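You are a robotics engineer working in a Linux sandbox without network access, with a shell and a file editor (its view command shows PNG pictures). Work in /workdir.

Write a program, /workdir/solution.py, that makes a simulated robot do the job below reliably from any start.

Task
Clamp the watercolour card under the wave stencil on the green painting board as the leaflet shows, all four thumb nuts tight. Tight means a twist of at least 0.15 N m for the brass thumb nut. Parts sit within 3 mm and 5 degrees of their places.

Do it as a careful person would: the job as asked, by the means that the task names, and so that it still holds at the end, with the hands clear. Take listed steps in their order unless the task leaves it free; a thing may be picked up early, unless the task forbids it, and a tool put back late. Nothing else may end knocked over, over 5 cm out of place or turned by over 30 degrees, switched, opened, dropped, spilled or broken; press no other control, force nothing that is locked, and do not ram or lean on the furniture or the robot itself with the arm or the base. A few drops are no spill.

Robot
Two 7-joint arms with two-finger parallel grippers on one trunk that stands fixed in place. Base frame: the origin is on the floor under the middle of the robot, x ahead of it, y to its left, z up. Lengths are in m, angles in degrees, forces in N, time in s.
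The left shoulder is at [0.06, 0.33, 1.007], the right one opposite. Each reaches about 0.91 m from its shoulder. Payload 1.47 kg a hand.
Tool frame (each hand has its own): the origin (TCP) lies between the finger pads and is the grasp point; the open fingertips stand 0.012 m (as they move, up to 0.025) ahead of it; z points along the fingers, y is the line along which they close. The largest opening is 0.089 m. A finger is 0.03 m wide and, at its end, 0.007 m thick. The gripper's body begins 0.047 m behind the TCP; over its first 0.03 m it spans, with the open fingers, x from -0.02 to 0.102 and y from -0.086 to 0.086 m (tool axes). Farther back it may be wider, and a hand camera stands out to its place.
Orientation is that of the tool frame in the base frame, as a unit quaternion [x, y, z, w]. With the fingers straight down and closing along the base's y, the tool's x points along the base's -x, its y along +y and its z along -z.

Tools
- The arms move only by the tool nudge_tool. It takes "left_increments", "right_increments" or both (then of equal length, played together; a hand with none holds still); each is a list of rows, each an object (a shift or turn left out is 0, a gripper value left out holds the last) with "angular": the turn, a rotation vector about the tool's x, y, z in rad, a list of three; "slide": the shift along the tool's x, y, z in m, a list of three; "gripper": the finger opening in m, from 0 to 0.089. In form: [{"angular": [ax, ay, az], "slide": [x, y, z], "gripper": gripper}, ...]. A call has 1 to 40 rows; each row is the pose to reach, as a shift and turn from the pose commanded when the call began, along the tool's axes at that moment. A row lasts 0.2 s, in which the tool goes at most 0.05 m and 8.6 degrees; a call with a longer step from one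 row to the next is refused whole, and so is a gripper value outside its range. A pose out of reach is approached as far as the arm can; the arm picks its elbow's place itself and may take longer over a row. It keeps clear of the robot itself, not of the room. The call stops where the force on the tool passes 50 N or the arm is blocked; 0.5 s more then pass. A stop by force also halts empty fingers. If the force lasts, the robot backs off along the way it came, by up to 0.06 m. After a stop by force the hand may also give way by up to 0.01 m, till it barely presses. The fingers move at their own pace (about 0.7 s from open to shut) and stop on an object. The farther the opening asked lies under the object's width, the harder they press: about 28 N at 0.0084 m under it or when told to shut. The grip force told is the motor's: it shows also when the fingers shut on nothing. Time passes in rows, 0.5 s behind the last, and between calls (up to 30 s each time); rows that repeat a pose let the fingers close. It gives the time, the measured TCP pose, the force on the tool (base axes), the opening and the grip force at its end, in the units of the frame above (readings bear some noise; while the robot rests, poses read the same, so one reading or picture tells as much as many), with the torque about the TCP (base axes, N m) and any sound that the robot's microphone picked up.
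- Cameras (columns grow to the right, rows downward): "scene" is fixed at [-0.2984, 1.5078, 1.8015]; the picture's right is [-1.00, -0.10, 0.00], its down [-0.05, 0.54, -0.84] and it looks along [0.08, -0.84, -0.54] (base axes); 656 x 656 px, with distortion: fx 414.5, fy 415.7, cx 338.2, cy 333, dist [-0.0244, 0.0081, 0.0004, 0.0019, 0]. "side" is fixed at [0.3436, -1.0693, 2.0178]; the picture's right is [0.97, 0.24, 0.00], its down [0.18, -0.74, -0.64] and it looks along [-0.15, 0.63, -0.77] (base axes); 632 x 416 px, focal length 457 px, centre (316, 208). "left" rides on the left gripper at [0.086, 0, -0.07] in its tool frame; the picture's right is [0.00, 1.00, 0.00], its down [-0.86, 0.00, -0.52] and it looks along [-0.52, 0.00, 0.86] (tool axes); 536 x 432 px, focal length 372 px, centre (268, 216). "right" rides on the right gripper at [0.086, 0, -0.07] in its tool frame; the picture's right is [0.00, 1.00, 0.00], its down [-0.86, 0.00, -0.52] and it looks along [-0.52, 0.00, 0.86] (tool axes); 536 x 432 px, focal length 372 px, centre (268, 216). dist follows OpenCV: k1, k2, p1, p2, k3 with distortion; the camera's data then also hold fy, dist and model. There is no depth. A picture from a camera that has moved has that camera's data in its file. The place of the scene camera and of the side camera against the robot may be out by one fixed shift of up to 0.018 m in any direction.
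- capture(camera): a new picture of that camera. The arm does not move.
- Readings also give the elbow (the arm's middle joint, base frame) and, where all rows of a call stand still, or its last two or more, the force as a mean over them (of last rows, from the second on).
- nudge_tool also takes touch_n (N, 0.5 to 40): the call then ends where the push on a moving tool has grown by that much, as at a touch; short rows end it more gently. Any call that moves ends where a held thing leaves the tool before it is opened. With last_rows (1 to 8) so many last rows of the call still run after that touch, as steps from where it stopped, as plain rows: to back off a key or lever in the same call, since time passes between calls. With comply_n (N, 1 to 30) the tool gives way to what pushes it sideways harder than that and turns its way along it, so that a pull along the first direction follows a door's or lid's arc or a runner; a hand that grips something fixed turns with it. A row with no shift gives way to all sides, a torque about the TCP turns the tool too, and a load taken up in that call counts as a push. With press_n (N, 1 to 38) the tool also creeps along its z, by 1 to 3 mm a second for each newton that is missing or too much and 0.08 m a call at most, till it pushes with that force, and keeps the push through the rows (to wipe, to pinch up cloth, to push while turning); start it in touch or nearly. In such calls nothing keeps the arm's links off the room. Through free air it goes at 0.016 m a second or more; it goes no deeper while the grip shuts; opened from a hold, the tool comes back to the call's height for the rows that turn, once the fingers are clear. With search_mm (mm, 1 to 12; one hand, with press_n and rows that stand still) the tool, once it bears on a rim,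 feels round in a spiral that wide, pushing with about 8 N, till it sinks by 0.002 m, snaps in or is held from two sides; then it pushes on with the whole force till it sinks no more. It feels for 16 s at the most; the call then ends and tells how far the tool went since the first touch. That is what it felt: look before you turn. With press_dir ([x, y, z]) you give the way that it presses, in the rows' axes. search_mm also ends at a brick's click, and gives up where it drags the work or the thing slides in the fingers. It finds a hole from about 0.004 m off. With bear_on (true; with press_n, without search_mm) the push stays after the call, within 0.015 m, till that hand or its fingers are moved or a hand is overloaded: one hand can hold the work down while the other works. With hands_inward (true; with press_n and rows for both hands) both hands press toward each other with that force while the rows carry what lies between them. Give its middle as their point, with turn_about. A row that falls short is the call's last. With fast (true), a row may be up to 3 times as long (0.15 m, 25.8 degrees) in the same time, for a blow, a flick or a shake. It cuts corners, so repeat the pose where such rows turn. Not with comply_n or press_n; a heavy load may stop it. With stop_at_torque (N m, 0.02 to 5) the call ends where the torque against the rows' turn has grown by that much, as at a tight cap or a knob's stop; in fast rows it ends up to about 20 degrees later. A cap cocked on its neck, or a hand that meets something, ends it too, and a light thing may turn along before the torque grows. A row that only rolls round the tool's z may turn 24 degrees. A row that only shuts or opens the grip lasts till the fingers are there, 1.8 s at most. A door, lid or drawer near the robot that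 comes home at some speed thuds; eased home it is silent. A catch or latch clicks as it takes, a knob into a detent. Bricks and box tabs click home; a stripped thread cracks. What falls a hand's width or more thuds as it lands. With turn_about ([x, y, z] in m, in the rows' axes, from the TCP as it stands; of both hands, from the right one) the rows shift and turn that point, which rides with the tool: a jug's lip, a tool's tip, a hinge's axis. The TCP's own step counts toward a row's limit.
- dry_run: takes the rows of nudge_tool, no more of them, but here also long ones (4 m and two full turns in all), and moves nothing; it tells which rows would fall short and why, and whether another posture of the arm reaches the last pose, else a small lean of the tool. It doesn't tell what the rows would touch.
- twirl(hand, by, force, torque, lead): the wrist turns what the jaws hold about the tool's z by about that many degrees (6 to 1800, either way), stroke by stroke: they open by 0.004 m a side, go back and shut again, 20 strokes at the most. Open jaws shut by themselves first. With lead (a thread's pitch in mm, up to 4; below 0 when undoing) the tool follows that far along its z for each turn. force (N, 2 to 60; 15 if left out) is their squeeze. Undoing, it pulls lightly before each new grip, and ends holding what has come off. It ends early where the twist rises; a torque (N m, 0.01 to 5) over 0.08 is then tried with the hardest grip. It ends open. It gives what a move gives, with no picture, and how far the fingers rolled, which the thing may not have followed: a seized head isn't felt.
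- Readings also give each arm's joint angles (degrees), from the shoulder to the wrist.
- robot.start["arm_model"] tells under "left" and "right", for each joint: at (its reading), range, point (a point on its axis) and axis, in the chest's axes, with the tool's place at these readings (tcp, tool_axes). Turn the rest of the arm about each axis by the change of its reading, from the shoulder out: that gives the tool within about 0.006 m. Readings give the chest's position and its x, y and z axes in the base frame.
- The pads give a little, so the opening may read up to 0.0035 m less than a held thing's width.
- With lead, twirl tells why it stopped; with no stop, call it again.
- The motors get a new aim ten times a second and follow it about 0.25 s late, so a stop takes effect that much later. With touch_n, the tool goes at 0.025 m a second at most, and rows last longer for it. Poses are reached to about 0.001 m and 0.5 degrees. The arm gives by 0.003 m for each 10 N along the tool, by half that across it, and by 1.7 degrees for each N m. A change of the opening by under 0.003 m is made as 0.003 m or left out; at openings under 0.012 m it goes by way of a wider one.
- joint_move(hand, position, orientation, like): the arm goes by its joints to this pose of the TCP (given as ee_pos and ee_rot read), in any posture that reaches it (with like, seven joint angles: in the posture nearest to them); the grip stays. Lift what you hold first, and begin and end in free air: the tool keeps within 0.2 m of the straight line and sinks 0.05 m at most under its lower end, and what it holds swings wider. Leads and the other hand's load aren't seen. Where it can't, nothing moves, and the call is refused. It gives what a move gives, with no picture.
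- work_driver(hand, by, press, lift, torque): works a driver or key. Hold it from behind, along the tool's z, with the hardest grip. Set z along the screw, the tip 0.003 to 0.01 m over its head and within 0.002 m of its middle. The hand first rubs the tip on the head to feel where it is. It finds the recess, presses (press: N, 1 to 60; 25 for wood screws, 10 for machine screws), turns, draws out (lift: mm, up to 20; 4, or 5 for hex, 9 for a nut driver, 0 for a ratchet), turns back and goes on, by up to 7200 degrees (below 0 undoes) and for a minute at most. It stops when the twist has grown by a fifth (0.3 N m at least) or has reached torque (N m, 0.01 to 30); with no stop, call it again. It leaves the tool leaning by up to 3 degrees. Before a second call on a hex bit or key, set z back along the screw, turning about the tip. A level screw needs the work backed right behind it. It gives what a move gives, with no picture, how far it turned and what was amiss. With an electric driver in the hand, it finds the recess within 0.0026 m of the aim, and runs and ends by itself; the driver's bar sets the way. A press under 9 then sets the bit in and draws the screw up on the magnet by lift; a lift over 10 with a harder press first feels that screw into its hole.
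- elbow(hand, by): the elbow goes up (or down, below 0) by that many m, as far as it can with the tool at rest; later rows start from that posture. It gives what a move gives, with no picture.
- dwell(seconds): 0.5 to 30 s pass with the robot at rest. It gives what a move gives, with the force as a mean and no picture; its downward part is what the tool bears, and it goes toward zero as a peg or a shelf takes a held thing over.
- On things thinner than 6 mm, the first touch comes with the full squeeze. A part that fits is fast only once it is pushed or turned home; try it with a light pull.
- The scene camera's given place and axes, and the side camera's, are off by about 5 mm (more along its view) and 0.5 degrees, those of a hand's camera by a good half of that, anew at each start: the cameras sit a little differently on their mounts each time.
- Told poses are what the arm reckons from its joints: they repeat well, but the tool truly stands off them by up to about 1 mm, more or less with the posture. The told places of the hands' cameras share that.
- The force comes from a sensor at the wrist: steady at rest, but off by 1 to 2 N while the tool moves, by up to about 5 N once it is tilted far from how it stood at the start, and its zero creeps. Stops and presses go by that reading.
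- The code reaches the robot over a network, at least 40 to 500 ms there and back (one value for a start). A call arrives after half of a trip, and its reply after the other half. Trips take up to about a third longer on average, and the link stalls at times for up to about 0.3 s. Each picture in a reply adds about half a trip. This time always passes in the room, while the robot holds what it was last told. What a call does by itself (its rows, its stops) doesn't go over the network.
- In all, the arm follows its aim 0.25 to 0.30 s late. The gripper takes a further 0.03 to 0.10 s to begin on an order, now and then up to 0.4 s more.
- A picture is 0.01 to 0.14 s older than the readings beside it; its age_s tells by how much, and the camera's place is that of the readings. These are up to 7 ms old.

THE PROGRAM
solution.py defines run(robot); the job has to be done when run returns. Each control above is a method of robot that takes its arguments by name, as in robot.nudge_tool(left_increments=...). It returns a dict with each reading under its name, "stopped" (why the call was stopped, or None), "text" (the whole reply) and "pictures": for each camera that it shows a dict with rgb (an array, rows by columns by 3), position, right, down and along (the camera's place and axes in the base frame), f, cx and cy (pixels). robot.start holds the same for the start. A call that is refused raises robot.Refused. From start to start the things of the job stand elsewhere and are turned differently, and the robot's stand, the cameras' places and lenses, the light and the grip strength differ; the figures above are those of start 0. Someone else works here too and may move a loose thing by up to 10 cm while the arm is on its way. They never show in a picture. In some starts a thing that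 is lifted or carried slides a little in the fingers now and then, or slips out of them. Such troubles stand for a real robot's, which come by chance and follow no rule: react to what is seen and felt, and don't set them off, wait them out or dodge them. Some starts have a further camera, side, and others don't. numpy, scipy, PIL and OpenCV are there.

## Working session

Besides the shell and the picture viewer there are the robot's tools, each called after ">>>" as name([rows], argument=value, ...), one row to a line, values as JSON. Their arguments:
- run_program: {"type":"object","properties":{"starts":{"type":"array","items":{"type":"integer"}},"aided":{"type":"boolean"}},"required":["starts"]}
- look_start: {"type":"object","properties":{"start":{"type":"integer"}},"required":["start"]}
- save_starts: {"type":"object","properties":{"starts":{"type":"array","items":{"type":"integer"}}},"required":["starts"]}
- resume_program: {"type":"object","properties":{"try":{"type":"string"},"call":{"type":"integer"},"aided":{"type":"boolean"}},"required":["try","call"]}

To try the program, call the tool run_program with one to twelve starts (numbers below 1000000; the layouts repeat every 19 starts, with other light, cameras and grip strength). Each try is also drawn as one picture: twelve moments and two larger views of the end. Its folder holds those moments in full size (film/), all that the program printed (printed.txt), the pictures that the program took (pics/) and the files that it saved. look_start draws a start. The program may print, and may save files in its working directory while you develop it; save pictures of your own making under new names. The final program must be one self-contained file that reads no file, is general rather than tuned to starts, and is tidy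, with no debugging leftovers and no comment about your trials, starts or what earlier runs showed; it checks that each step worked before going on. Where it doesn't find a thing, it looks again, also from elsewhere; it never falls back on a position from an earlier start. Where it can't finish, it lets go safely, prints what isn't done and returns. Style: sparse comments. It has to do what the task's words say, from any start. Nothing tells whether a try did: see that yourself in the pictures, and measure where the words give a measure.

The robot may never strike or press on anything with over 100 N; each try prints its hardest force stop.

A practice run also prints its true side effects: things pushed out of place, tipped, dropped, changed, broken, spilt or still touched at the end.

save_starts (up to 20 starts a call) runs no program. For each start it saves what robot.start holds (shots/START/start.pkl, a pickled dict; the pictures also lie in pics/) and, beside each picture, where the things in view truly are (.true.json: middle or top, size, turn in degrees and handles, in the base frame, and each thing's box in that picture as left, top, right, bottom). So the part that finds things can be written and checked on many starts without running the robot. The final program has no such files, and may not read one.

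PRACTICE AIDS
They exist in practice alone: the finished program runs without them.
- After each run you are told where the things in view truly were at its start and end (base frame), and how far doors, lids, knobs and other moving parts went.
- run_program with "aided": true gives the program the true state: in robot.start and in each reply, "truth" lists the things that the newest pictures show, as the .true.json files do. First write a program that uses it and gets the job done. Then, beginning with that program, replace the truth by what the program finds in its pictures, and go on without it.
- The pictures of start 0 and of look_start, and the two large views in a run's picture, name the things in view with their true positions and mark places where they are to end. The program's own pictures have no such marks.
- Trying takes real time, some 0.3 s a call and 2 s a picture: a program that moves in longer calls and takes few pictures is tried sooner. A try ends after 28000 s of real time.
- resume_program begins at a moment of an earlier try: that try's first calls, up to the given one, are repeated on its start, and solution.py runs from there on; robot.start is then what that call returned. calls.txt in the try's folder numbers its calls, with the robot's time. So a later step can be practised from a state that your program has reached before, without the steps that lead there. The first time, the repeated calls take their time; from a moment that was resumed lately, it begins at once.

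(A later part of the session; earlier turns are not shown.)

```bash
cd /workdir && cat src/scene.py src/plan.py
```

```text
TABLE = 0.74
WORK_AREA = ((0.33, -0.65), (1.0, 0.6))
LEAST_SCORE = {NUT: 0.27, BAR: 0.36, STENCIL: 0.4, CARD: 0.4}


def best(things):
    return max(things, key=lambda thing: thing.score, default=None)


def around(point, reach):
    return point[:2] - reach, point[:2] + reach


class Scene:
    """What stands where; fitted parts are kept in the board's frame."""

    def __init__(self):
        self.board = None
        self.fixtures, self.loose, self.fitted = {}, [], []

    def on_board(self, part):
        return part.moved(self.board.p, self.board.R)

    def things(self):
        board = [self.board, *map(self.on_board, self.fitted)] if self.board else []
        return [*self.fixtures.values(), *self.loose, *board]

    def clearance(self, points, skip=None):
        """The least distance to anything, for each set of points."""
        gap = points[..., 2] - TABLE
        for thing in self.things():
            if thing is not skip:
                gap = np.minimum(gap, thing.distance(points))
        return gap.min(-1)

    def support(self, points):
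        """The height of the flat top under each point."""
        height = np.full(len(points), TABLE)
        for base in self.things():
            if base.shape in (PLATE, REST, BOARD, STENCIL) or (base.shape is BAR and base not in self.loose):
                for centre, half, rounded in base.shape.solids:
                    over = (np.abs(base.local(points) - centre)[:, :2] < half[:2]).all(1) & (not rounded)
                    height[over] = height[over].clip(base.p[2] + centre[2] + half[2])
        return height

    def lies_level(self, thing):
        """Whether the thing's middle is borne by the highest top under it."""
        core = thing.middle + 0.002 * np.array([X, -X, Y, -Y])
        return self.support(core).min() >= self.support(thing.outline).max() - 0.001

    def settle(self, guess, views):
        """The way of lying that fits the pictures best."""
        shape = guess.shape
        level = Thing(shape, at_height(guess.p, self.support(guess.p[None])[0]), guess.R)
        if shape is STENCIL:
            return refine(refine(level, views, (0.003, 0.003, 0.003, 0, 0, 2)), views,
                          (0.001, 0.001, 0.002, 1, 1, 0.5), (1.5, 1.0))
        level = refine(level, views, (0.003, 0.003, 0, 0, 0, 2 * (shape is BAR)))
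        return (self.settle_bar if shape is BAR else self.settle_nut)(level, views)

    def settle_bar(self, level, views):
        raised = Thing(BAR, at_height(level.p, self.support(level.outline).min() + 0.005), level.R)
        way = level
        if not self.lies_level(level):
            way = refine(raised, views, (0.002, 0.002, 0.003, 3, 6, 1.5), prior=0.005)
        if way.score < 0.6:
            rolled = [raised.turned(turn(level.R[:, 1], roll)) for roll in (-33, 33, 90)]
            way = best([way] + [refine(bar, views, (0.003, 0.002, 0.002, 2, 6, 1.5), prior=0.004) for bar in rolled])
        if 0.01 < way.tilt < 8 and self.lies_level(way):
            flat = Thing(BAR, at_height(way.p, self.support(way.p[None])[0]), turn(UP, way.yaw))
            flat = refine(flat, views, (0.001, 0.001, 0, 0, 0, 0.5), (1.5, 1.0))
            way = flat if flat.score > way.score - 0.04 else way
        return way

    def settle_nut(self, level, views):
        views, borne = seen_in(level, views), self.lies_level(level)
        if not views or brass_cover(level.world(NUT_BODY)[None], views) < 0.25 or (borne and level.score > 0.62):
            return level
        ways = list(tumbled_nuts(level.middle, set(self.support(level.middle + circle(0.016, 12))), views))
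        if borne:
            ways = [level] + [way for way in ways if way.tilt > 20]
        way = max(ways, key=lambda way: likelihood(way, views) + 0.03 * (way is level))
        if borne and way.tilt > 168:
            way = refine(Thing(NUT, at_height(way.middle, level.p[2] + NUT.size[2]), turn(X, 180)), views,
                         (0.001, 0.001, 0, 0, 0, 0), (1.5, 1.0))
        return way

    def find(self, shape, views, area, count, heights=(0.004,)):
        """Up to count things of this shape that are not yet fitted, the clearest first."""
        leaflet, found = self.fixtures.get(LEAFLET), []
        kept = [self.on_board(part) for part in self.fitted if part.shape is shape]
        guesses = [guess for h in heights for guess in proposals(shape, views, TABLE + h, area, 2 * count + 4)]
        if shape is NUT:
            guesses += [guess for h in heights for guess in brass_spots(views, TABLE + h, area, 12)]
        for guess in guesses:
            known = kept + [thing for thing in found if thing.score > 0.62] if shape is NUT else []
            if leaflet and leaflet.distance(guess.p) < 0:
                continue
            if all(np.linalg.norm((thing.middle - guess.p)[:2]) > 0.012 for thing in known):
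                thing = self.settle(guess, views)
                if thing.score > LEAST_SCORE[shape] and colour_share(thing, views) > 0.3:
                    if shape is not NUT or passes_for_nut(thing, views):
                        found.append(thing)
        taken = len(kept)
        for thing in sorted(found, key=lambda thing: -thing.score):
            if all(other.distance(thing.middle) > 0.006 for other in kept):
                thing.views = seen_in(thing, views)
                kept.append(thing)
        return kept[taken:taken + count]

    def find_card(self, views, area):
        """Find the card wherever it lies, level or propped on something."""
        self.fixtures.pop(CARD, None)
        fits = []
        for guess in [g for height in (0.002, 0.025) for g in proposals(CARD, views, TABLE + height, area, 3)]:
            ways = [guess] + [guess.turned(turn(axis, 20)) for axis in circle(1, 6)]
            ways = [refine(way, views, (0.006, 0.006, 0.006, 6, 6, 3), (4.0, 2.5)) for way in ways]
            fits.append(refine(best(ways), views, (0.002, 0.002, 0.002, 2, 2, 1), (1.5, 1.0)))
        fit = best(fit for fit in fits if colour_share(fit, views) > 0.8 and self.clearance(fit.outline) > -0.005)
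        if fit and fit.score > LEAST_SCORE[CARD]:
            self.fixtures[CARD] = fit
        return CARD in self.fixtures

    def find_board(self, views, calibrate=False):
        guesses = [refine(g, views, (0.003, 0.003, 0, 0, 0, 2)) for g in proposals(BOARD, views, TABLE, WORK_AREA, 4)]
        guesses.sort(key=lambda guess: -guess.score)
        fits = []
        for guess, quarter in product(([self.board] if self.board else []) + guesses, (0, 90)):
            yaw = guess.yaw + quarter
            if self.board:
                yaw = self.board.yaw + wrap(yaw - self.board.yaw, 180)
            fits.append(fit_board(Thing(BOARD, guess.p, turn(UP, yaw)), views, (10, 5, 3, 2), calibrate))
            if fits[-1].score > 0.7:
                break
        found = bool(fits) and best(fits).score > 0.55
        if found:
            self.board = best(fits)
        return found

    def find_fixtures(self, views):
        for foot in proposals(LEAFLET_FOOT, views, TABLE, ((self.board.p[0], -0.6), (1.1, 0.6)), 1):
            if foot.score > 0.2:
                self.fixtures[LEAFLET] = Thing(LEAFLET, foot.p, foot.R @ turn(X, LEAFLET_SLOPE))
        spread = (0.002, 0.002, 0, 0, 0, 1.5)
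        rests = []
        for guess in proposals(REST, views, TABLE, WORK_AREA, 3):
            guess = refine(guess, views, spread, (1.5,))
            for rest in (guess, guess.turned(turn(UP, 180))):
                card = Thing(STANDING_CARD, rest.world(SLOT), rest.R)
                card = refine(card, views, (0.003, 0.002, 0, 2, 0, 0.7), prior=0.01)
                bare = fraction(wood, rest.world(patch((-0.07, 0, 0.07), (0.06, 0.068), 0.008)), views)
                rests.append((card.score * rest.score * bare, rest, card))
        self.fixtures.pop(STANDING_CARD, None)
        if rests:
            _, rest, card = max(rests, key=lambda entry: entry[0])
            if card.score > 0.28 and not self.fitted:
                self.fixtures.update({REST: rest, STANDING_CARD: card})
        plates = [refine(g, views, spread, (1.5,)) for g in proposals(PLATE, views, TABLE, WORK_AREA, 4)]
        plate = best(p for p in plates if REST not in self.fixtures or self.fixtures[REST].distance(p.p) > 0.05)
        if plate and plate.score > 0.45:
            self.fixtures[PLATE] = plate


HOVER = 0.06
STUD_REACH = 0.71
TURN_RADIUS = 0.12
SCOOP_OPENING = 0.036

# height and width of the gripped band, the fingertips' depth past it, turns about the part, shifts along the pads
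GRIPS = {
    NUT: (0.0095, 0.025, 0.007, range(0, 360, 10), (0, 0.004, 0.008)),
    BAR: (0.005, 0.018, 0.0032, (90, 270), (0, 0.015, 0.03, 0.045)),
    STENCIL: (0.012, 0.016, 0.0075, range(0, 360, 15), (0,)),
}
# extra opening, room to spare beside the fingers, cost
MARGINS = ((0.018, 0.003, 0), (0.012, 0.002, 1), (0.008, 0.0005, 3))

Grasp = namedtuple("Grasp", "arm p R opening cost")


def tool_for(held, goal):
    """The tool pose that brings a held thing to the goal."""
    R = goal.R @ held.R.T
    return goal.p - R @ held.p, R


def on_edge(held):
    return abs(held.R[1, 2]) > 0.7


def squared(held):
    """A held part as the pads square it up and centre it."""
    if held.shape is BAR:
        along = unit(held.R[:, 1] * [1, 0, 1])
        top = Y if on_edge(held) else np.cross(Y, along) * np.sign(along[0])
        held = held.turned(np.column_stack([np.cross(along, top), along, top]) @ held.R.T)
    elif not on_edge(held):
        held = held.turned(swivel(held.R[:, 2], unit(held.R[:, 2] * [1, 0, 1])))
        if held.shape is NUT:
            held = held.turned(swivel(held.R[:, 0], Y))
    return held.moved(-held.middle[1] * Y, np.eye(3))


def hand_at(p, R, points):
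    return p[..., None, :] + points @ np.swapaxes(R, -1, -2)


def reaches(arm, p, R, *offsets):
    return all(arm.posture(p + offset, R) is not None for offset in (0, *offsets))


def stud_distance(arm, stud):
    return np.linalg.norm((stud - arm.shoulder)[..., :2], axis=-1)


def grip_poses(part, square):
    """Tool poses on a part with their costs; square ones hold a nut as it is screwed on."""
    height, width, depth, yaws, shifts = GRIPS[part.shape]
    frames, leans = [(0, 0)], range(-30, 31, 10)
    if part.shape is NUT:
        leans, shifts = ([0], shifts[:2]) if square else (range(-180, 180, 10), shifts)
    elif part.shape is BAR and not square:
        frames = product((0, 90, 180, 270), range(-32, 33, 8))
    offsets = np.array([(side * shift, rise, 0.8 * i * i + 500 * rise) for i, shift in enumerate(shifts)
                        for side in {1, -1 if shift else 1} for rise in (0, 0.002, 0.004, 0.006)])
    places, turns, costs = [], [], []
    for (face, roll), yaw, lean in product(frames, yaws, leans):
        frame = part.R @ turn(Y, face + roll)
        R = frame @ tool_down(yaw, lean)
        tilt = np.degrees(np.arccos(np.clip(-R[2, 2], -1, 1)))
        if tilt < 42:
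            steps, along, corner = offsets, R[:, 0], 0.015 * abs(np.tan(np.radians(lean))) * (part.shape is not NUT)
            if part.shape is BAR:
                # both pads have to reach well down its sides
                steps = offsets[offsets[:, 1] + width / 2 * abs(np.sin(np.radians(roll))) < 0.0049]
                along = frame @ heading(yaw)
            tips = steps[:, :1] * along + (depth - corner - steps[:, 1:2] - fingertip(0.02)) * R[:, 2]
            # the hand can lean far with its camera on top, but little with the camera below
            unrighted = max(0, abs(wrap(lean + 20)) - 40) * (part.shape is NUT)
            askew = (roll / 10) ** 2 + 8 * (face % 180 > 0) + (tilt / 15) ** 2 + min(abs(lean), 60) / 20
            places.append(part.world(height * UP) + tips)
            turns += [R] * len(steps)
            costs.append(steps[:, 2] + askew + unrighted / 4)
    if not places:
        return np.zeros((0, 3)), np.zeros((0, 3, 3)), np.zeros(0)
    return np.concatenate(places), np.array(turns), np.concatenate(costs)


def seat_pose(scene, arm, held, seat, spare=0.0):
    """The tool pose that puts the held part on its seat with some reach to spare, or None."""
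    goal = scene.on_board(seat)
    if held.shape is NUT:
        R = tool_down(bearing(goal.p - arm.shoulder) - 25)
        square = held.R[2, 2] < -np.cos(np.radians(9)) and stud_distance(arm, goal.p) < STUD_REACH + 0.006 - spare
        return (goal.p - R @ held.p, R) if square else None
    width = GRIPS[held.shape][1]
    hand = hand_points(width, width + 0.012)
    poses = [tool_for(held, way) for way in (goal, goal.turned(turn(UP, 180)))]
    for p, R in sorted(poses, key=lambda pose: angle(arm.R.T @ pose[1]) - 3000 * min(arm.slack(*pose), 0.06)):
        if R[2, 2] < -0.75 and arm.slack(p + 0.04 * UP, R) > 0.005 + 2 * spare and reaches(arm, p, R, 0.04 * UP):
            if scene.clearance(hand_at(p + 0.003 * UP, R, hand)) > 0.001 + spare / 4:
                return p, R
    return None


def plan_grasp(scene, arms, part, seat=None, avoid=(), skip=None):
    """The cheapest grasp with room for the hand; given a seat, one that can also put the part there."""
    places, turns, costs = grip_poses(part, seat is not None)
    width, options = GRIPS[part.shape][1], []
    tips = np.array(patch((-0.015, 0.015), (-width / 2, width / 2), fingertip(width)))
    clear = scene.clearance(hand_at(places, turns, tips), skip or part) > 0.0012
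    for arm in arms:
        slack = np.minimum(arm.slack(places, turns), arm.slack(places - 0.028 * turns[..., 2], turns))
        extra = angle(arm.R.T @ turns) / 250 + (slack < 0.015) + 3 * np.linalg.norm(part.p - arm.shoulder)
        for R in avoid:
            extra += 4 * (angle(R.T @ turns) < 25)
        options += [(costs[i] + extra[i] + price, i, arm, width + gap, pad)
                    for i in np.flatnonzero(clear & (slack > 0.007)) for gap, pad, price in MARGINS]
    if part.shape is NUT and seat is not None:
        options = [o for o in options if stud_distance(o[2], scene.on_board(seat).p) < STUD_REACH]
    hands = {width + gap: hand_points(width, width + gap, pad) for gap, pad, _ in MARGINS}
    options.sort(key=lambda option: option[0])
    for start in range(0, min(len(options), 9000), 150):
        batch = options[start:start + 150]
        points = np.array([hand_at(places[i], turns[i], hands[opening]) for _, i, _, opening, _ in batch])
        for (cost, i, arm, opening, _), gap in zip(batch, scene.clearance(points, skip or part)):
            p, R = places[i], turns[i]
            if gap > 0.0012 and (seat is None or seat_pose(scene, arm, squared(part.seen_from(p, R)), seat, 0.006)):
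                if reaches(arm, p, R, -0.028 * R[:, 2]):
                    return Grasp(arm, p, R, opening, cost)
    return None


def choose_part(scene, arms, parts, seat):
    """The handiest part, and its seat unless it is better laid flat and taken anew first."""
    options = []
    for part, (goal, price) in product(parts, ((seat, 0), (None, 4))):
        plan = plan_grasp(scene, arms, part, goal)
        if plan:
            options.append((plan.cost + price + 30 * max(0, 0.5 - part.score), part, goal))
    return min(options, key=lambda option: option[0])[1:] if options else (None, None)


def free_spots(scene, shape):
    """Level places on the fitted stencil and on the parts' plate that have room for a part."""
    bases = [(scene.on_board(part), 0.04, 0.05) for part in scene.fitted if part.shape is STENCIL]
    bases += [(scene.fixtures[PLATE], 0.055, 0.055)] if PLATE in scene.fixtures else []
    for base, dx, dy in bases:
        for x, y, yaw in product((-dx, 0, dx), (-dy, 0, dy), (0, 90) if shape is BAR else (0,)):
            spot = Thing(shape, base.world([x, y, base.shape.size[2]]), turn(UP, base.yaw + yaw))
            top = spot.outline[spot.outline[:, 2] > spot.p[2] + 0.009]
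            if np.ptp(scene.support(top)) < 0.001 and scene.clearance(top) > 0.006:
                yield spot


def plan_set_down(scene, arm, spot):
    """The tool pose that best lays the held part on the spot, an upturned nut on its rim: (cost, p, R) or None."""
    held, options, rolls = arm.held, [], [np.eye(3)]
    hand = hand_points(arm.width, arm.width + 0.012, 0.002)
    if held.shape is BAR and on_edge(held):
        hand, rolls = np.vstack([hand, hand_points(0.022, 0.06) - 0.008 * UP]), (turn(Y, -90), turn(Y, 90))
    elif held.shape is NUT and held.R[2, 2] > 0.7:
        rolls = (turn(X, -90), turn(X, 90))
    for yaw, roll in product(range(0, 360, 30 if held.shape is NUT else 180), rolls):
        flat = turn(UP, yaw) @ spot.R @ roll @ held.R.T
        lean = max(1, np.degrees(np.arccos(np.clip(-flat[2, 2], -1, 1))))
        for limit in {min(lean, limit) for limit in range(5, 66, 10)}:
            R = swivel(flat[:, 2], -UP, 1 - limit / lean) @ flat
            part, fingers = held.moved(np.zeros(3), R), hand @ R.T
            bottom = part.outline[:, 2].min()
            drop = max(0, bottom - fingers[:, 2].min() + 0.001)
            p = at_height(spot.p - part.middle, spot.p[2] - bottom + drop)
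            if arm.slack(p + 0.04 * UP, R) > 0.008:
                askew = (lean - limit) / 10 + 3 * (lean - limit > 40)
                options.append((askew + 500 * drop + angle(arm.R.T @ R) / 250, p, R))
    for cost, p, R in sorted(options, key=lambda option: option[0]):
        if scene.clearance(hand_at(p + 0.001 * UP, R, hand)) > 0.0015 and reaches(arm, p, R, 0.04 * UP):
            return cost, p, R
    return None


def plan_clearing(scene, arms, part):
    """Where a hemmed-in part can be dragged to lie flat and be grasped better, or None."""
    if part.shape is STENCIL or part.tilt > (40 if part.shape is BAR else 1):
        return None
    flat = part
    if part.tilt > 1:
        flat = Thing(BAR, at_height(part.p, scene.support(part.outline).min()), turn(UP, part.yaw))
    waist, present = np.array([at_height(p, flat.p[2] + 0.004) for p in flat.outline]), plan_grasp(scene, arms, part)
    gap = min(scene.clearance(waist, part), 0.003) - 0.001
    options = [(present.cost if present else np.inf, None)]
    for shift in np.vstack([circle(0.02, 12), circle(0.04, 12)]):
        moved, swept = flat.moved(shift, np.eye(3)), waist + np.linspace(0 * shift, shift, 8)[:, None]
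        if scene.lies_level(moved) and scene.clearance(swept, part).min() > gap:
            plan = plan_grasp(scene, arms, moved, skip=part)
            if plan:
                options.append((plan.cost + 20 * np.linalg.norm(shift), moved))
    return min(options, key=lambda option: option[0])[1]


def plan_drag(scene, arms):
    """The shortest shift of the board that lets a hand turn above every stud."""
    board, leaflet = scene.board, scene.fixtures.get(LEAFLET)
    shifts = plan_grid((-0.15, -0.1), (0.0201, 0.1001), 0, 0.005).reshape(-1, 3).round(4)
    studs = board.world(STUDS) + shifts[:, None]
    spare = np.where(shifts.any(1), 0.008, 0)
    fine = np.min([stud_distance(arm, studs) for arm in arms], 0).max(1) < STUD_REACH - 0.002 - spare
    if leaflet:
        rim = circle(TURN_RADIUS, 18) + 0.105 * UP
        fine &= leaflet.distance(studs[:, :, None] + rim).min((1, 2)) > 0.004 + spare
    outline = np.concatenate([board.outline - z * UP for z in (0.006, 0.014)])
    cost = np.linalg.norm(shifts, axis=1)
    for thing in [*scene.fixtures.values(), *scene.loose]:
        gaps = np.min([thing.distance(outline + share * shifts[:, None]).min(1) for share in (0.5, 1)], 0)
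        cost += (gaps < min(0.006, thing.distance(outline).min() - 0.001)) * (0.1 - 10 * gaps.clip(None, 0))
    return shifts[fine][cost[fine].argmin()] if fine.any() else None


def slanted(way, normal, slope, flip):
    """Fingers pointing that way along a plane and down into it, with the pads one above the other."""
    x = flip * np.cross(normal, way)
    z = turn(np.cross(normal, way), slope) @ way
    return np.column_stack([x, np.cross(z, x), z])


def plan_card_lay(scene, arm, held):
    """The tool pose that stands the held card's far edge in the recess, leaning over it, or None."""
    axis, options = np.abs(held.R[2, :2]).argmax(), []
    half, ahead = CARD.size[axis] / 2, held.R[:, axis] * np.sign(held.R[2, axis])
    for side, flip, slope in product((-1, 1), (-1, 1), (35, 42, 50)):
        way = side * scene.board.R[:, axis]
        R = slanted(way, UP, slope, flip) @ swivel(ahead, UP)
        p = scene.board.world(0.016 * UP) + half * way - R @ (held.middle + half * ahead)
        q = arm.posture(p, R)
        if q is not None and reaches(arm, p, R, 0.05 * UP) and arm.slack(p + 0.05 * UP, R) > 0.008:
            gap = scene.clearance(hand_at(p, R, hand_points(0.002, 0.07)))
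            if gap > 0.001:
                awkward = np.abs(q - arm.q).max() / 100 + max(0, 12 - abs(q[5])) / 3
                options.append((slope / 3 + awkward - 300 * min(gap, 0.006), p, R))
    return min(options, key=lambda option: option[0])[1:] if options else None


def plan_card_release(scene, arm):
    """The lowest place to back off to, so that the card's near edge slides down the lower finger."""
    for rise in (-0.01, -0.005, 0, 0.01, 0.02, 0.036):
        p = arm.p + 0.042 * unit(at_height(-arm.R[:, 2], 0)) + rise * UP
        gaps = scene.clearance(hand_at(np.linspace(arm.p, p, 6), arm.R, hand_points(0.07, 0.07)))
        if gaps.min() > min(0.003, gaps[0] - 0.001) and reaches(arm, p, arm.R):
            break
    return p


def scoop_poses(card):
    """Ways to slip one finger under an edge of the card: cost, tool pose, and the card as it will be held."""
    normal = card.R[:, 2]
    for axis, side, flip, shift, skew in product((0, 1), (-1, 1), (-1, 1), np.linspace(-0.42, 0.42, 7), (0, -35, 35)):
        inward = side * card.R[:, axis]
        way = turn(normal, skew) @ inward
        edge = card.middle - CARD.size[axis] / 2 * inward + shift * CARD.size[1 - axis] * card.R[:, 1 - axis]
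        squared_up = card.seen_from(edge, slanted(way, normal, 0, flip))
        for slope, depth in product(range(15, 56, 10), (0.024, 0.018, 0.013) + (0.009,) * (not skew)):
            if depth * np.tan(np.radians(slope)) < SCOOP_OPENING - 0.009:
                R = slanted(way, normal, slope, flip)
                bite = np.array([-0.015 * flip * np.sign(skew), 0, fingertip(SCOOP_OPENING) - depth])
                p = edge - R @ bite + flip * (SCOOP_OPENING / 2 - 0.0035) * R[:, 1]
                cost = slope / 15 - 200 * depth + 4 * abs(shift) + axis + abs(skew) / 12
                yield cost, p, R, squared_up.moved(bite - 0.001 * UP, np.eye(3))


def plan_scoop(scene, arms, card):
    """The cheapest scoop after which the card can be laid: the grasp and the held card, or None."""
    hand, options = hand_points(SCOOP_OPENING, SCOOP_OPENING), []
    for (cost, p, R, held), arm in product(scoop_poses(card), arms):
        if arm.slack(p, R) > 0.006:
            gap = scene.clearance(hand_at(p - np.outer((0, 0.015, 0.04), R[:, 2]), R, hand), card).min()
            if gap > 0.001:
                cost += 3 * stud_distance(arm, p) - 600 * min(gap, 0.005)
                options.append((Grasp(arm, p, R, SCOOP_OPENING, cost), held))
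    for grasp, held in sorted(options, key=lambda option: option[0].cost):
        arm, p, R = grasp[:3]
        if reaches(arm, p, R, -0.04 * R[:, 2]) and plan_card_lay(scene, arm, held):
            return grasp, held
    return None
```

```bash
cd /workdir && sed -n 1,360p src/job.py
```

```text
SURVEY = {"right": ((0.56, -0.42), (0.72, -0.36), (0.72, -0.12), (0.56, -0.18), (0.58, 0.02)),
          "left": ((0.58, 0.4), (0.7, 0.24), (0.56, 0.22), (0.62, 0.04))}
SEATS = ([Thing(STENCIL, 0.018 * UP, np.eye(3))]
         + [Thing(BAR, (x, 0, 0.02), np.eye(3)) for x in (-0.068, 0.068)]
         + [Thing(NUT, stud + 0.03 * UP, np.eye(3)) for stud in STUDS])
CARD_SEAT = Thing(CARD, 0.016 * UP, np.eye(3))
NAMES = {STENCIL: "the stencil", BAR: "a clamp bar", NUT: "a thumb nut"}
HELD_SPREADS = {NUT: (0.0006, 0.0015, 0.001, 4, 0, 0), BAR: (0.0005, 0.002, 0.0015, 2.5, 0, 0.3),
                STENCIL: (0.0015, 0.0015, 0.001, 1, 1, 1.5)}
AWKWARD = 5
DRAG_LAG = 0.004
CARD_GRIP = 0.088
PITCH = 1.0
TIGHT = 0.22


class Lost(Exception):
    """A thing is not where it was thought to be."""


class Unfinished(Exception):
    pass


class Job:
    def __init__(self, robot):
        self.robot, self.scene = robot, Scene()
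        self.arms = [Arm(robot, "right"), Arm(robot, "left")]
        self.surveys, self.rest_leeway = 0, 0.044
        self.card_laid, self.tight = False, []

    # Moving

    def travel(self, arm, p, R):
        """Swing to a pose, rising as far as the way requires."""
        points = hand_points(arm.width, arm.width)[::2]
        if arm.held:
            points = np.vstack([points, arm.held.outline])
        ends = [self.scene.clearance(hand_at(*pose, points)) for pose in ((arm.p, arm.R), (p, R))]
        arm.raise_elbow()
        routes = []
        for rise in (0, 0.03, 0.06, 0.1, 0.15, 0.22):
            level = max(min(arm.p[2], p[2]) + rise, 0 if self.scene.board else 1.03)
            start = arm.drawn_in(at_height(arm.p, level), arm.R) if level > arm.p[2] else arm.p
            end = arm.drawn_in(at_height(p, level), R) if level > p[2] else p
            q = arm.posture(end, R)
            if q is not None:
                gap = self.scene.clearance(hand_at(*arm.path(start, q), points)).min()
                routes.append((gap, start, end, q))
                if gap > min(0.025, min(ends) - 0.003):
                    break
        if not routes:
            raise Lost
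        _, start, end, q = max(routes, key=lambda route: route[0])
        if start is not arm.p:
            arm.slide(start, hold=0)
            self.check_hold(arm)
        arm.follow(q)
        self.check_hold(arm)
        if np.linalg.norm(arm.p - end) > 0.02 or angle(arm.R.T @ R) > 6:
            arm.swing(end, R, q)
            self.check_hold(arm)
        arm.slide(p, R)
        self.check_hold(arm)
        if np.linalg.norm(arm.p - p) > 0.01:
            raise Lost

    def go(self, arm, p, R):
        if np.linalg.norm(p - arm.p) < 0.03 and angle(arm.R.T @ R) < 15:
            arm.slide(p, R)
            self.check_hold(arm)
        else:
            self.travel(arm, p, R)

    def park(self, arm):
        place = np.array([0.4, 0.5 * arm.side, 1.08])
        if np.linalg.norm(arm.p - place) > 0.03:
            self.travel(arm, place, arm.R if arm.held and reaches(arm, place, arm.R) else tool_down(180))

    def make_way(self, arm):
        for other in self.arms:
            if other is not arm:
                self.park(other)

    def nearest_arm(self, point):
        """The arm that best reaches a point, with the other one out of its way."""
        arm = min(self.arms, key=lambda arm: stud_distance(arm, point))
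        self.make_way(arm)
        return arm

    def check_hold(self, arm):
        if arm.held and arm.width < 0.4 * arm.held.shape.size.min():
            arm.held = None
            raise Lost

    def let_go(self, arm, opening, back=0.05):
        arm.grip(opening)
        arm.held = None
        arm.slide(arm.drawn_in(arm.p - back * arm.R[:, 2], arm.R), step=0.025)

    # Looking

    def look(self, arm):
        picture = self.robot.capture(camera=arm.hand)["pictures"][arm.hand]
        view = View(arm, picture, arm.p, arm.R, arm.width)
        if arm.held:
            if arm.held.shape in GRIPS:
                self.refit_held(arm, view)
            view.hide(arm.held.moved(arm.p, arm.R).outline)
        return view

    def refit_held(self, arm, view):
        """Follow a part that slides or pivots between the pads."""
        spread = HELD_SPREADS[arm.held.shape]
        fit = refine(arm.held.moved(arm.p, arm.R), [view], spread, prior=0.003)
        if fit.score < 0.52:
            held, pads, down = squared(arm.held), 0.02 * UP, -arm.R[2] * [1, 0, 1]
            for pivot, slide in product((-24, -16, -8, 0, 8, 16, 24), (0, 0.004, 0.008, 0.012)):
                R = turn(Y, pivot)
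                way = held.moved(pads - R @ pads + slide * down, R).moved(arm.p, arm.R)
                way = refine(way, [view], spread, prior=0.003)
                way.score -= 0.04
                fit = best([fit, way])
        if fit.shape is NUT:
            flipped = Thing(NUT, fit.world(2 * GRIPS[NUT][0] * UP), fit.R @ turn(Y, 180))
            flipped = refine(flipped, [view], spread, prior=0.003)
            if likelihood(flipped, [view]) > likelihood(fit, [view]) + 0.12:
                fit = flipped
        if fit.score > 0.36:
            arm.held = fit.seen_from(arm.p, arm.R)

    def view_from(self, arm, point, turned, distance, lean=0):
        """Look at a point; turned is the camera's heading, counted from straight outward."""
        R = tool_down(bearing(point - arm.shoulder) + turned, lean)
        p = point - R @ ([0.086, 0, -0.07] + distance * unit([-0.4, 0, 1]))
        self.travel(arm, arm.drawn_in(p, R), R)
        return self.look(arm)

    def sweep(self, arm):
        self.make_way(arm)
        if not arm.held:
            arm.grip(0.089)
        shift = np.array([0, 0.04, -0.04])[self.surveys % 3]
        views = []
        for x, y in SURVEY[arm.hand]:
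            R = tool_down(180, -31)
            self.travel(arm, arm.drawn_in(np.array([x - abs(shift) / 2, y + shift, 1.06]), R), R)
            views.append(self.look(arm))
        if arm.grey is None:
            arm.grey = table_grey(views)
        return views

    def calibrate(self):
        """Fit each hand camera's mount to the board's frame line."""
        for _ in range(3):
            self.scene.board, sweeps = None, {arm: self.sweep(arm) for arm in self.arms}
            self.surveys += 1
            if self.scene.find_board(sweeps[self.arms[0]], True) or self.scene.find_board(sweeps[self.arms[1]], True):
                board = self.scene.board
                for arm, views in sweeps.items():
                    arm.mount = fit_board(board, views, (10, 5, 3, 2), True).mount
                self.scene.find_fixtures(sum(sweeps.values(), []))
                for arm, views in sweeps.items():
                    self.make_way(arm)
                    close = [self.view_from(arm, board.middle, *how)
                             for how in ((180, 0.24, -15), (80, 0.21), (-80, 0.22))]
                    fit = fit_board(board, views + close, (12, 6, 3, 2, 2), True)
                    if fit.score < 0.7:
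                        break
                    arm.mount, self.scene.board = fit.mount, fit
                else:
                    return self.take_stock(sum(sweeps.values(), []))
        raise Unfinished("the painting board was not found")

    def survey(self):
        free = [arm for arm in self.arms if not arm.held or arm.held.shape in (BAR, NUT)]
        views = sum((self.sweep(arm) for arm in free), [])
        self.surveys += 1
        self.scene.find_board(views)
        self.take_stock(views, (0.004, 0.02))

    def take_stock(self, views, heights=(0.004,)):
        scene = self.scene
        scene.find_fixtures(views)
        in_use = scene.fitted + [arm.held for arm in self.arms if arm.held]
        if not (self.card_laid or in_use or STANDING_CARD in scene.fixtures):
            if scene.find_card(views, WORK_AREA):
                return
        scene.loose = []
        for shape in (STENCIL, BAR, NUT):
            count = sum(seat.shape is shape for seat in SEATS) - sum(part.shape is shape for part in in_use)
            if count:
                scene.loose += scene.find(shape, views, WORK_AREA, count, (0.016,) if shape is STENCIL else heights)

    def refit_board(self, *views):
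        """A wide search can mistake a ruler tick for the frame line, so it has to be clearly better."""
        near, far = (fit_board(self.scene.board, views, reaches) for reaches in ((5, 3, 2), (12, 6, 3, 2)))
        board = far if far.score > near.score + 0.04 else near
        if board.score < 0.35:
            raise Lost
        self.scene.board = board

    def refit_part(self, part, view):
        """Find the part again in a close view, if need be without the earlier ones."""
        area = around(part.middle, 0.025 + part.shape.size.max() * 0.6)
        for views in (part.views + [view], [view]):
            found = self.scene.find(part.shape, views, area, 2, (part.p[2] - TABLE,))
            fit = min(found, key=lambda thing: np.linalg.norm(thing.middle - part.middle), default=None)
            if fit and np.linalg.norm(fit.middle - part.middle) < 0.025:
                loose = fit.tilt > 1
                fit = refine(fit, [view], (0.001, 0.001, 0.001 * loose, loose, loose, 0.3), (2.0, 1.0), 0.005)
                if fit.score > LEAST_SCORE[part.shape]:
                    part.p, part.R, part.score, part.views = fit.p, fit.R, fit.score, views
                    return
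        raise Lost

    def refit_with_board(self, stencil, view):
        self.refit_board(view)
        stencil.p = self.scene.on_board(SEATS[0]).p

    # Taking and putting down

    def grasp(self, part, seat=None, refit=None):
        """Close a hand on the part; None if no grasp will do."""
        avoid, looks, dragged = [], 0, False
        while len(avoid) < 4:
            plan = plan_grasp(self.scene, self.arms, part, seat, avoid)
            if plan is None:
                return None
            arm, p, R = plan[:3]
            hover = arm.drawn_in(p - HOVER * R[:, 2], R)
            arrived = looks and np.linalg.norm(arm.p - hover) < 0.012 and angle(arm.R.T @ R) < 12
            self.make_way(arm)
            if not arrived:
                self.go(arm, hover, R)
                if looks < 3:
                    arm.grip(0.07)
                    (refit or self.refit_part)(part, self.look(arm))
                    looks += 1
                    continue
            if not dragged and (avoid or (part.shape is BAR and plan.cost > AWKWARD)) and self.draw_clear(part):
                looks, dragged = 0, True
                continue
            arm.slide(p - 0.028 * R[:, 2], R, grip=plan.opening, step=0.012, hold=2)
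            arm.slide(p, R, step=0.002, touch_n=4)
            if np.linalg.norm(arm.p - p) < 0.004:
                if arm.reply["stopped"]:
                    arm.slide(arm.p - 0.002 * R[:, 2])
                arm.grip(0)
                if self.note_hold(arm, part):
                    return arm
            self.let_go(arm, plan.opening, HOVER)
            part.views, looks, dragged = [], 0, False
            avoid.append(R)
        raise Lost

    def drag(self, thing, shift, spin, force):
        """Drag a thing under the closed fingertips."""
        arm = self.nearest_arm(thing.p)
        p = thing.world(thing.shape.size * UP) + fingertip(0) * UP
        ways = [tool_down(bearing(p - arm.shoulder) - 120 + yaw) for yaw in sorted(range(-180, 180, 20), key=abs)]
        hand = hand_points(0, 0, 0.002)
        R = max(ways, key=lambda R: min(self.scene.clearance(hand_at(p + 0.004 * UP, R, hand), thing), 0.0035))
        arm.grip(0)
        self.travel(arm, p + 0.03 * UP, R)
        arm.slide(p + 0.008 * UP, R)
        arm.slide(p - 0.004 * UP, R, step=0.001, touch_n=2)
        rows = [{"slide": (t * arm.R.T @ at_height(shift, 0)).tolist(), "angular": [0, 0, t * np.radians(spin)]}
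                for t in np.r_[np.zeros(4), np.linspace(0, 1, 24), 1, 1]]
        arm.rows(rows, press_n=force)
        self.let_go(arm, 0, 0.04)

    def draw_clear(self, part):
        """Drag a hemmed-in part to where the fingers have room."""
        goal = plan_clearing(self.scene, self.arms, part)
        if goal:
            self.drag(part, goal.p - part.p, 0, 6)
            part.p, part.R, part.views = goal.p, goal.R, []
        return goal is not None

    def note_hold(self, arm, part):
        held, width = part.seen_from(arm.p, arm.R), GRIPS[part.shape][1]
        if not 0.009 < arm.width < width + 0.002:
            return False
        narrow = arm.width < 0.8 * width
        if narrow or part.shape is BAR:
            axis = held.R[:, 2 if narrow else 0]
            held = held.turned(swivel(axis, Y * np.sign(axis[1])))
        arm.held = squared(held)
        return True

    def pick_up(self, part, seat=None):
        arm = self.grasp(part, seat)
        if arm:
            self.scene.loose.remove(part)
            arm.slide(arm.drawn_in(arm.p + 0.05 * UP, arm.R), step=0.015)
            self.check_hold(arm)
            self.look(arm)
        return arm

    def set_down(self, arm, seat=None):
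        """Lay the held part flat where it can be taken anew for its seat."""
        options = []
        for spot in free_spots(self.scene, arm.held.shape):
            pose = plan_set_down(self.scene, arm, spot)
            if pose:
                again = plan_grasp(self.scene, self.arms, spot, seat) if seat else None
                options.append((pose[0] + (again.cost if again else 20), *pose[1:], spot))
        if not options:
            raise Unfinished("there is no room to lay a part down")
        _, p, R, spot = min(options, key=lambda option: option[0])
        self.travel(arm, p + 0.04 * UP, R)
        arm.slide(p + 0.008 * UP, R, step=0.012)
        arm.slide(p - 0.001 * UP, R, step=0.001, touch_n=3)
        if arm.held.shape is BAR and on_edge(arm.held):
            self.topple(arm, spot)
        self.let_go(arm, arm.width + 0.012)
        spot.score = 0.5
        self.scene.loose.append(spot)
        return spot

    def topple(self, arm, spot):
        """Pull over a bar that stands on its edge, with a fingertip on the far side of its top."""
        R = swivel(arm.R[:, 2], -UP) @ arm.R
        top = at_height(arm.held.moved(arm.p, arm.R).middle, spot.p[2] + BAR.size[0] + fingertip(0.022))
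        arm.grip(0.022)
        arm.slide(top + 0.007 * UP, R, step=0.01)
        arm.slide(top + 0.007 * UP - 0.0095 * R[:, 1], R)
        arm.slide(arm.p - 0.01 * UP, step=0.001, touch_n=2)
        self.press_down(arm, [{"slide": [0, y, 0]} for y in np.r_[0, 0, 0, np.linspace(0, 0.015, 15)]], 4)
        spot.p = at_height(top + 0.008 * R[:, 1], spot.p[2])

    # The card

    def card_grip(self, arm, card, leans):
        foot = card.world(0.012 * UP) - 0.012 * UP
        outward = card.R[:, 1] * np.sign(card.R[:, 1] @ (foot - arm.shoulder))
        for lean, flip in product(leans, (90, -90)):
            tip = turn(np.cross(outward, UP), lean)
            R = tip @ tool_down(bearing(outward) + flip)
            p = foot + CARD_GRIP * tip[:, 2] if lean < 5 else card.world(0.116 * UP)
            if arm.slack(p + 0.025 * UP, R) > 0.006 and reaches(arm, p, R, 0.025 * UP):
                return p, R
        return None

    def take_card(self):
        scene = self.scene
        for _ in range(3):
            card = scene.fixtures.get(STANDING_CARD)
            if card is None:
                raise Lost
            arm = self.nearest_arm(card.p)
            leans = (0, 1.5, 3, 10, 15, 20) if self.rest_leeway > 0.003 else (0, 1.5, 3)
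            pose = self.card_grip(arm, card, leans)
            if pose is None:
                raise Unfinished("the card is out of reach")
            p, R = pose
            self.travel(arm, arm.drawn_in(at_height(p, TABLE + 0.178), R), R)
```

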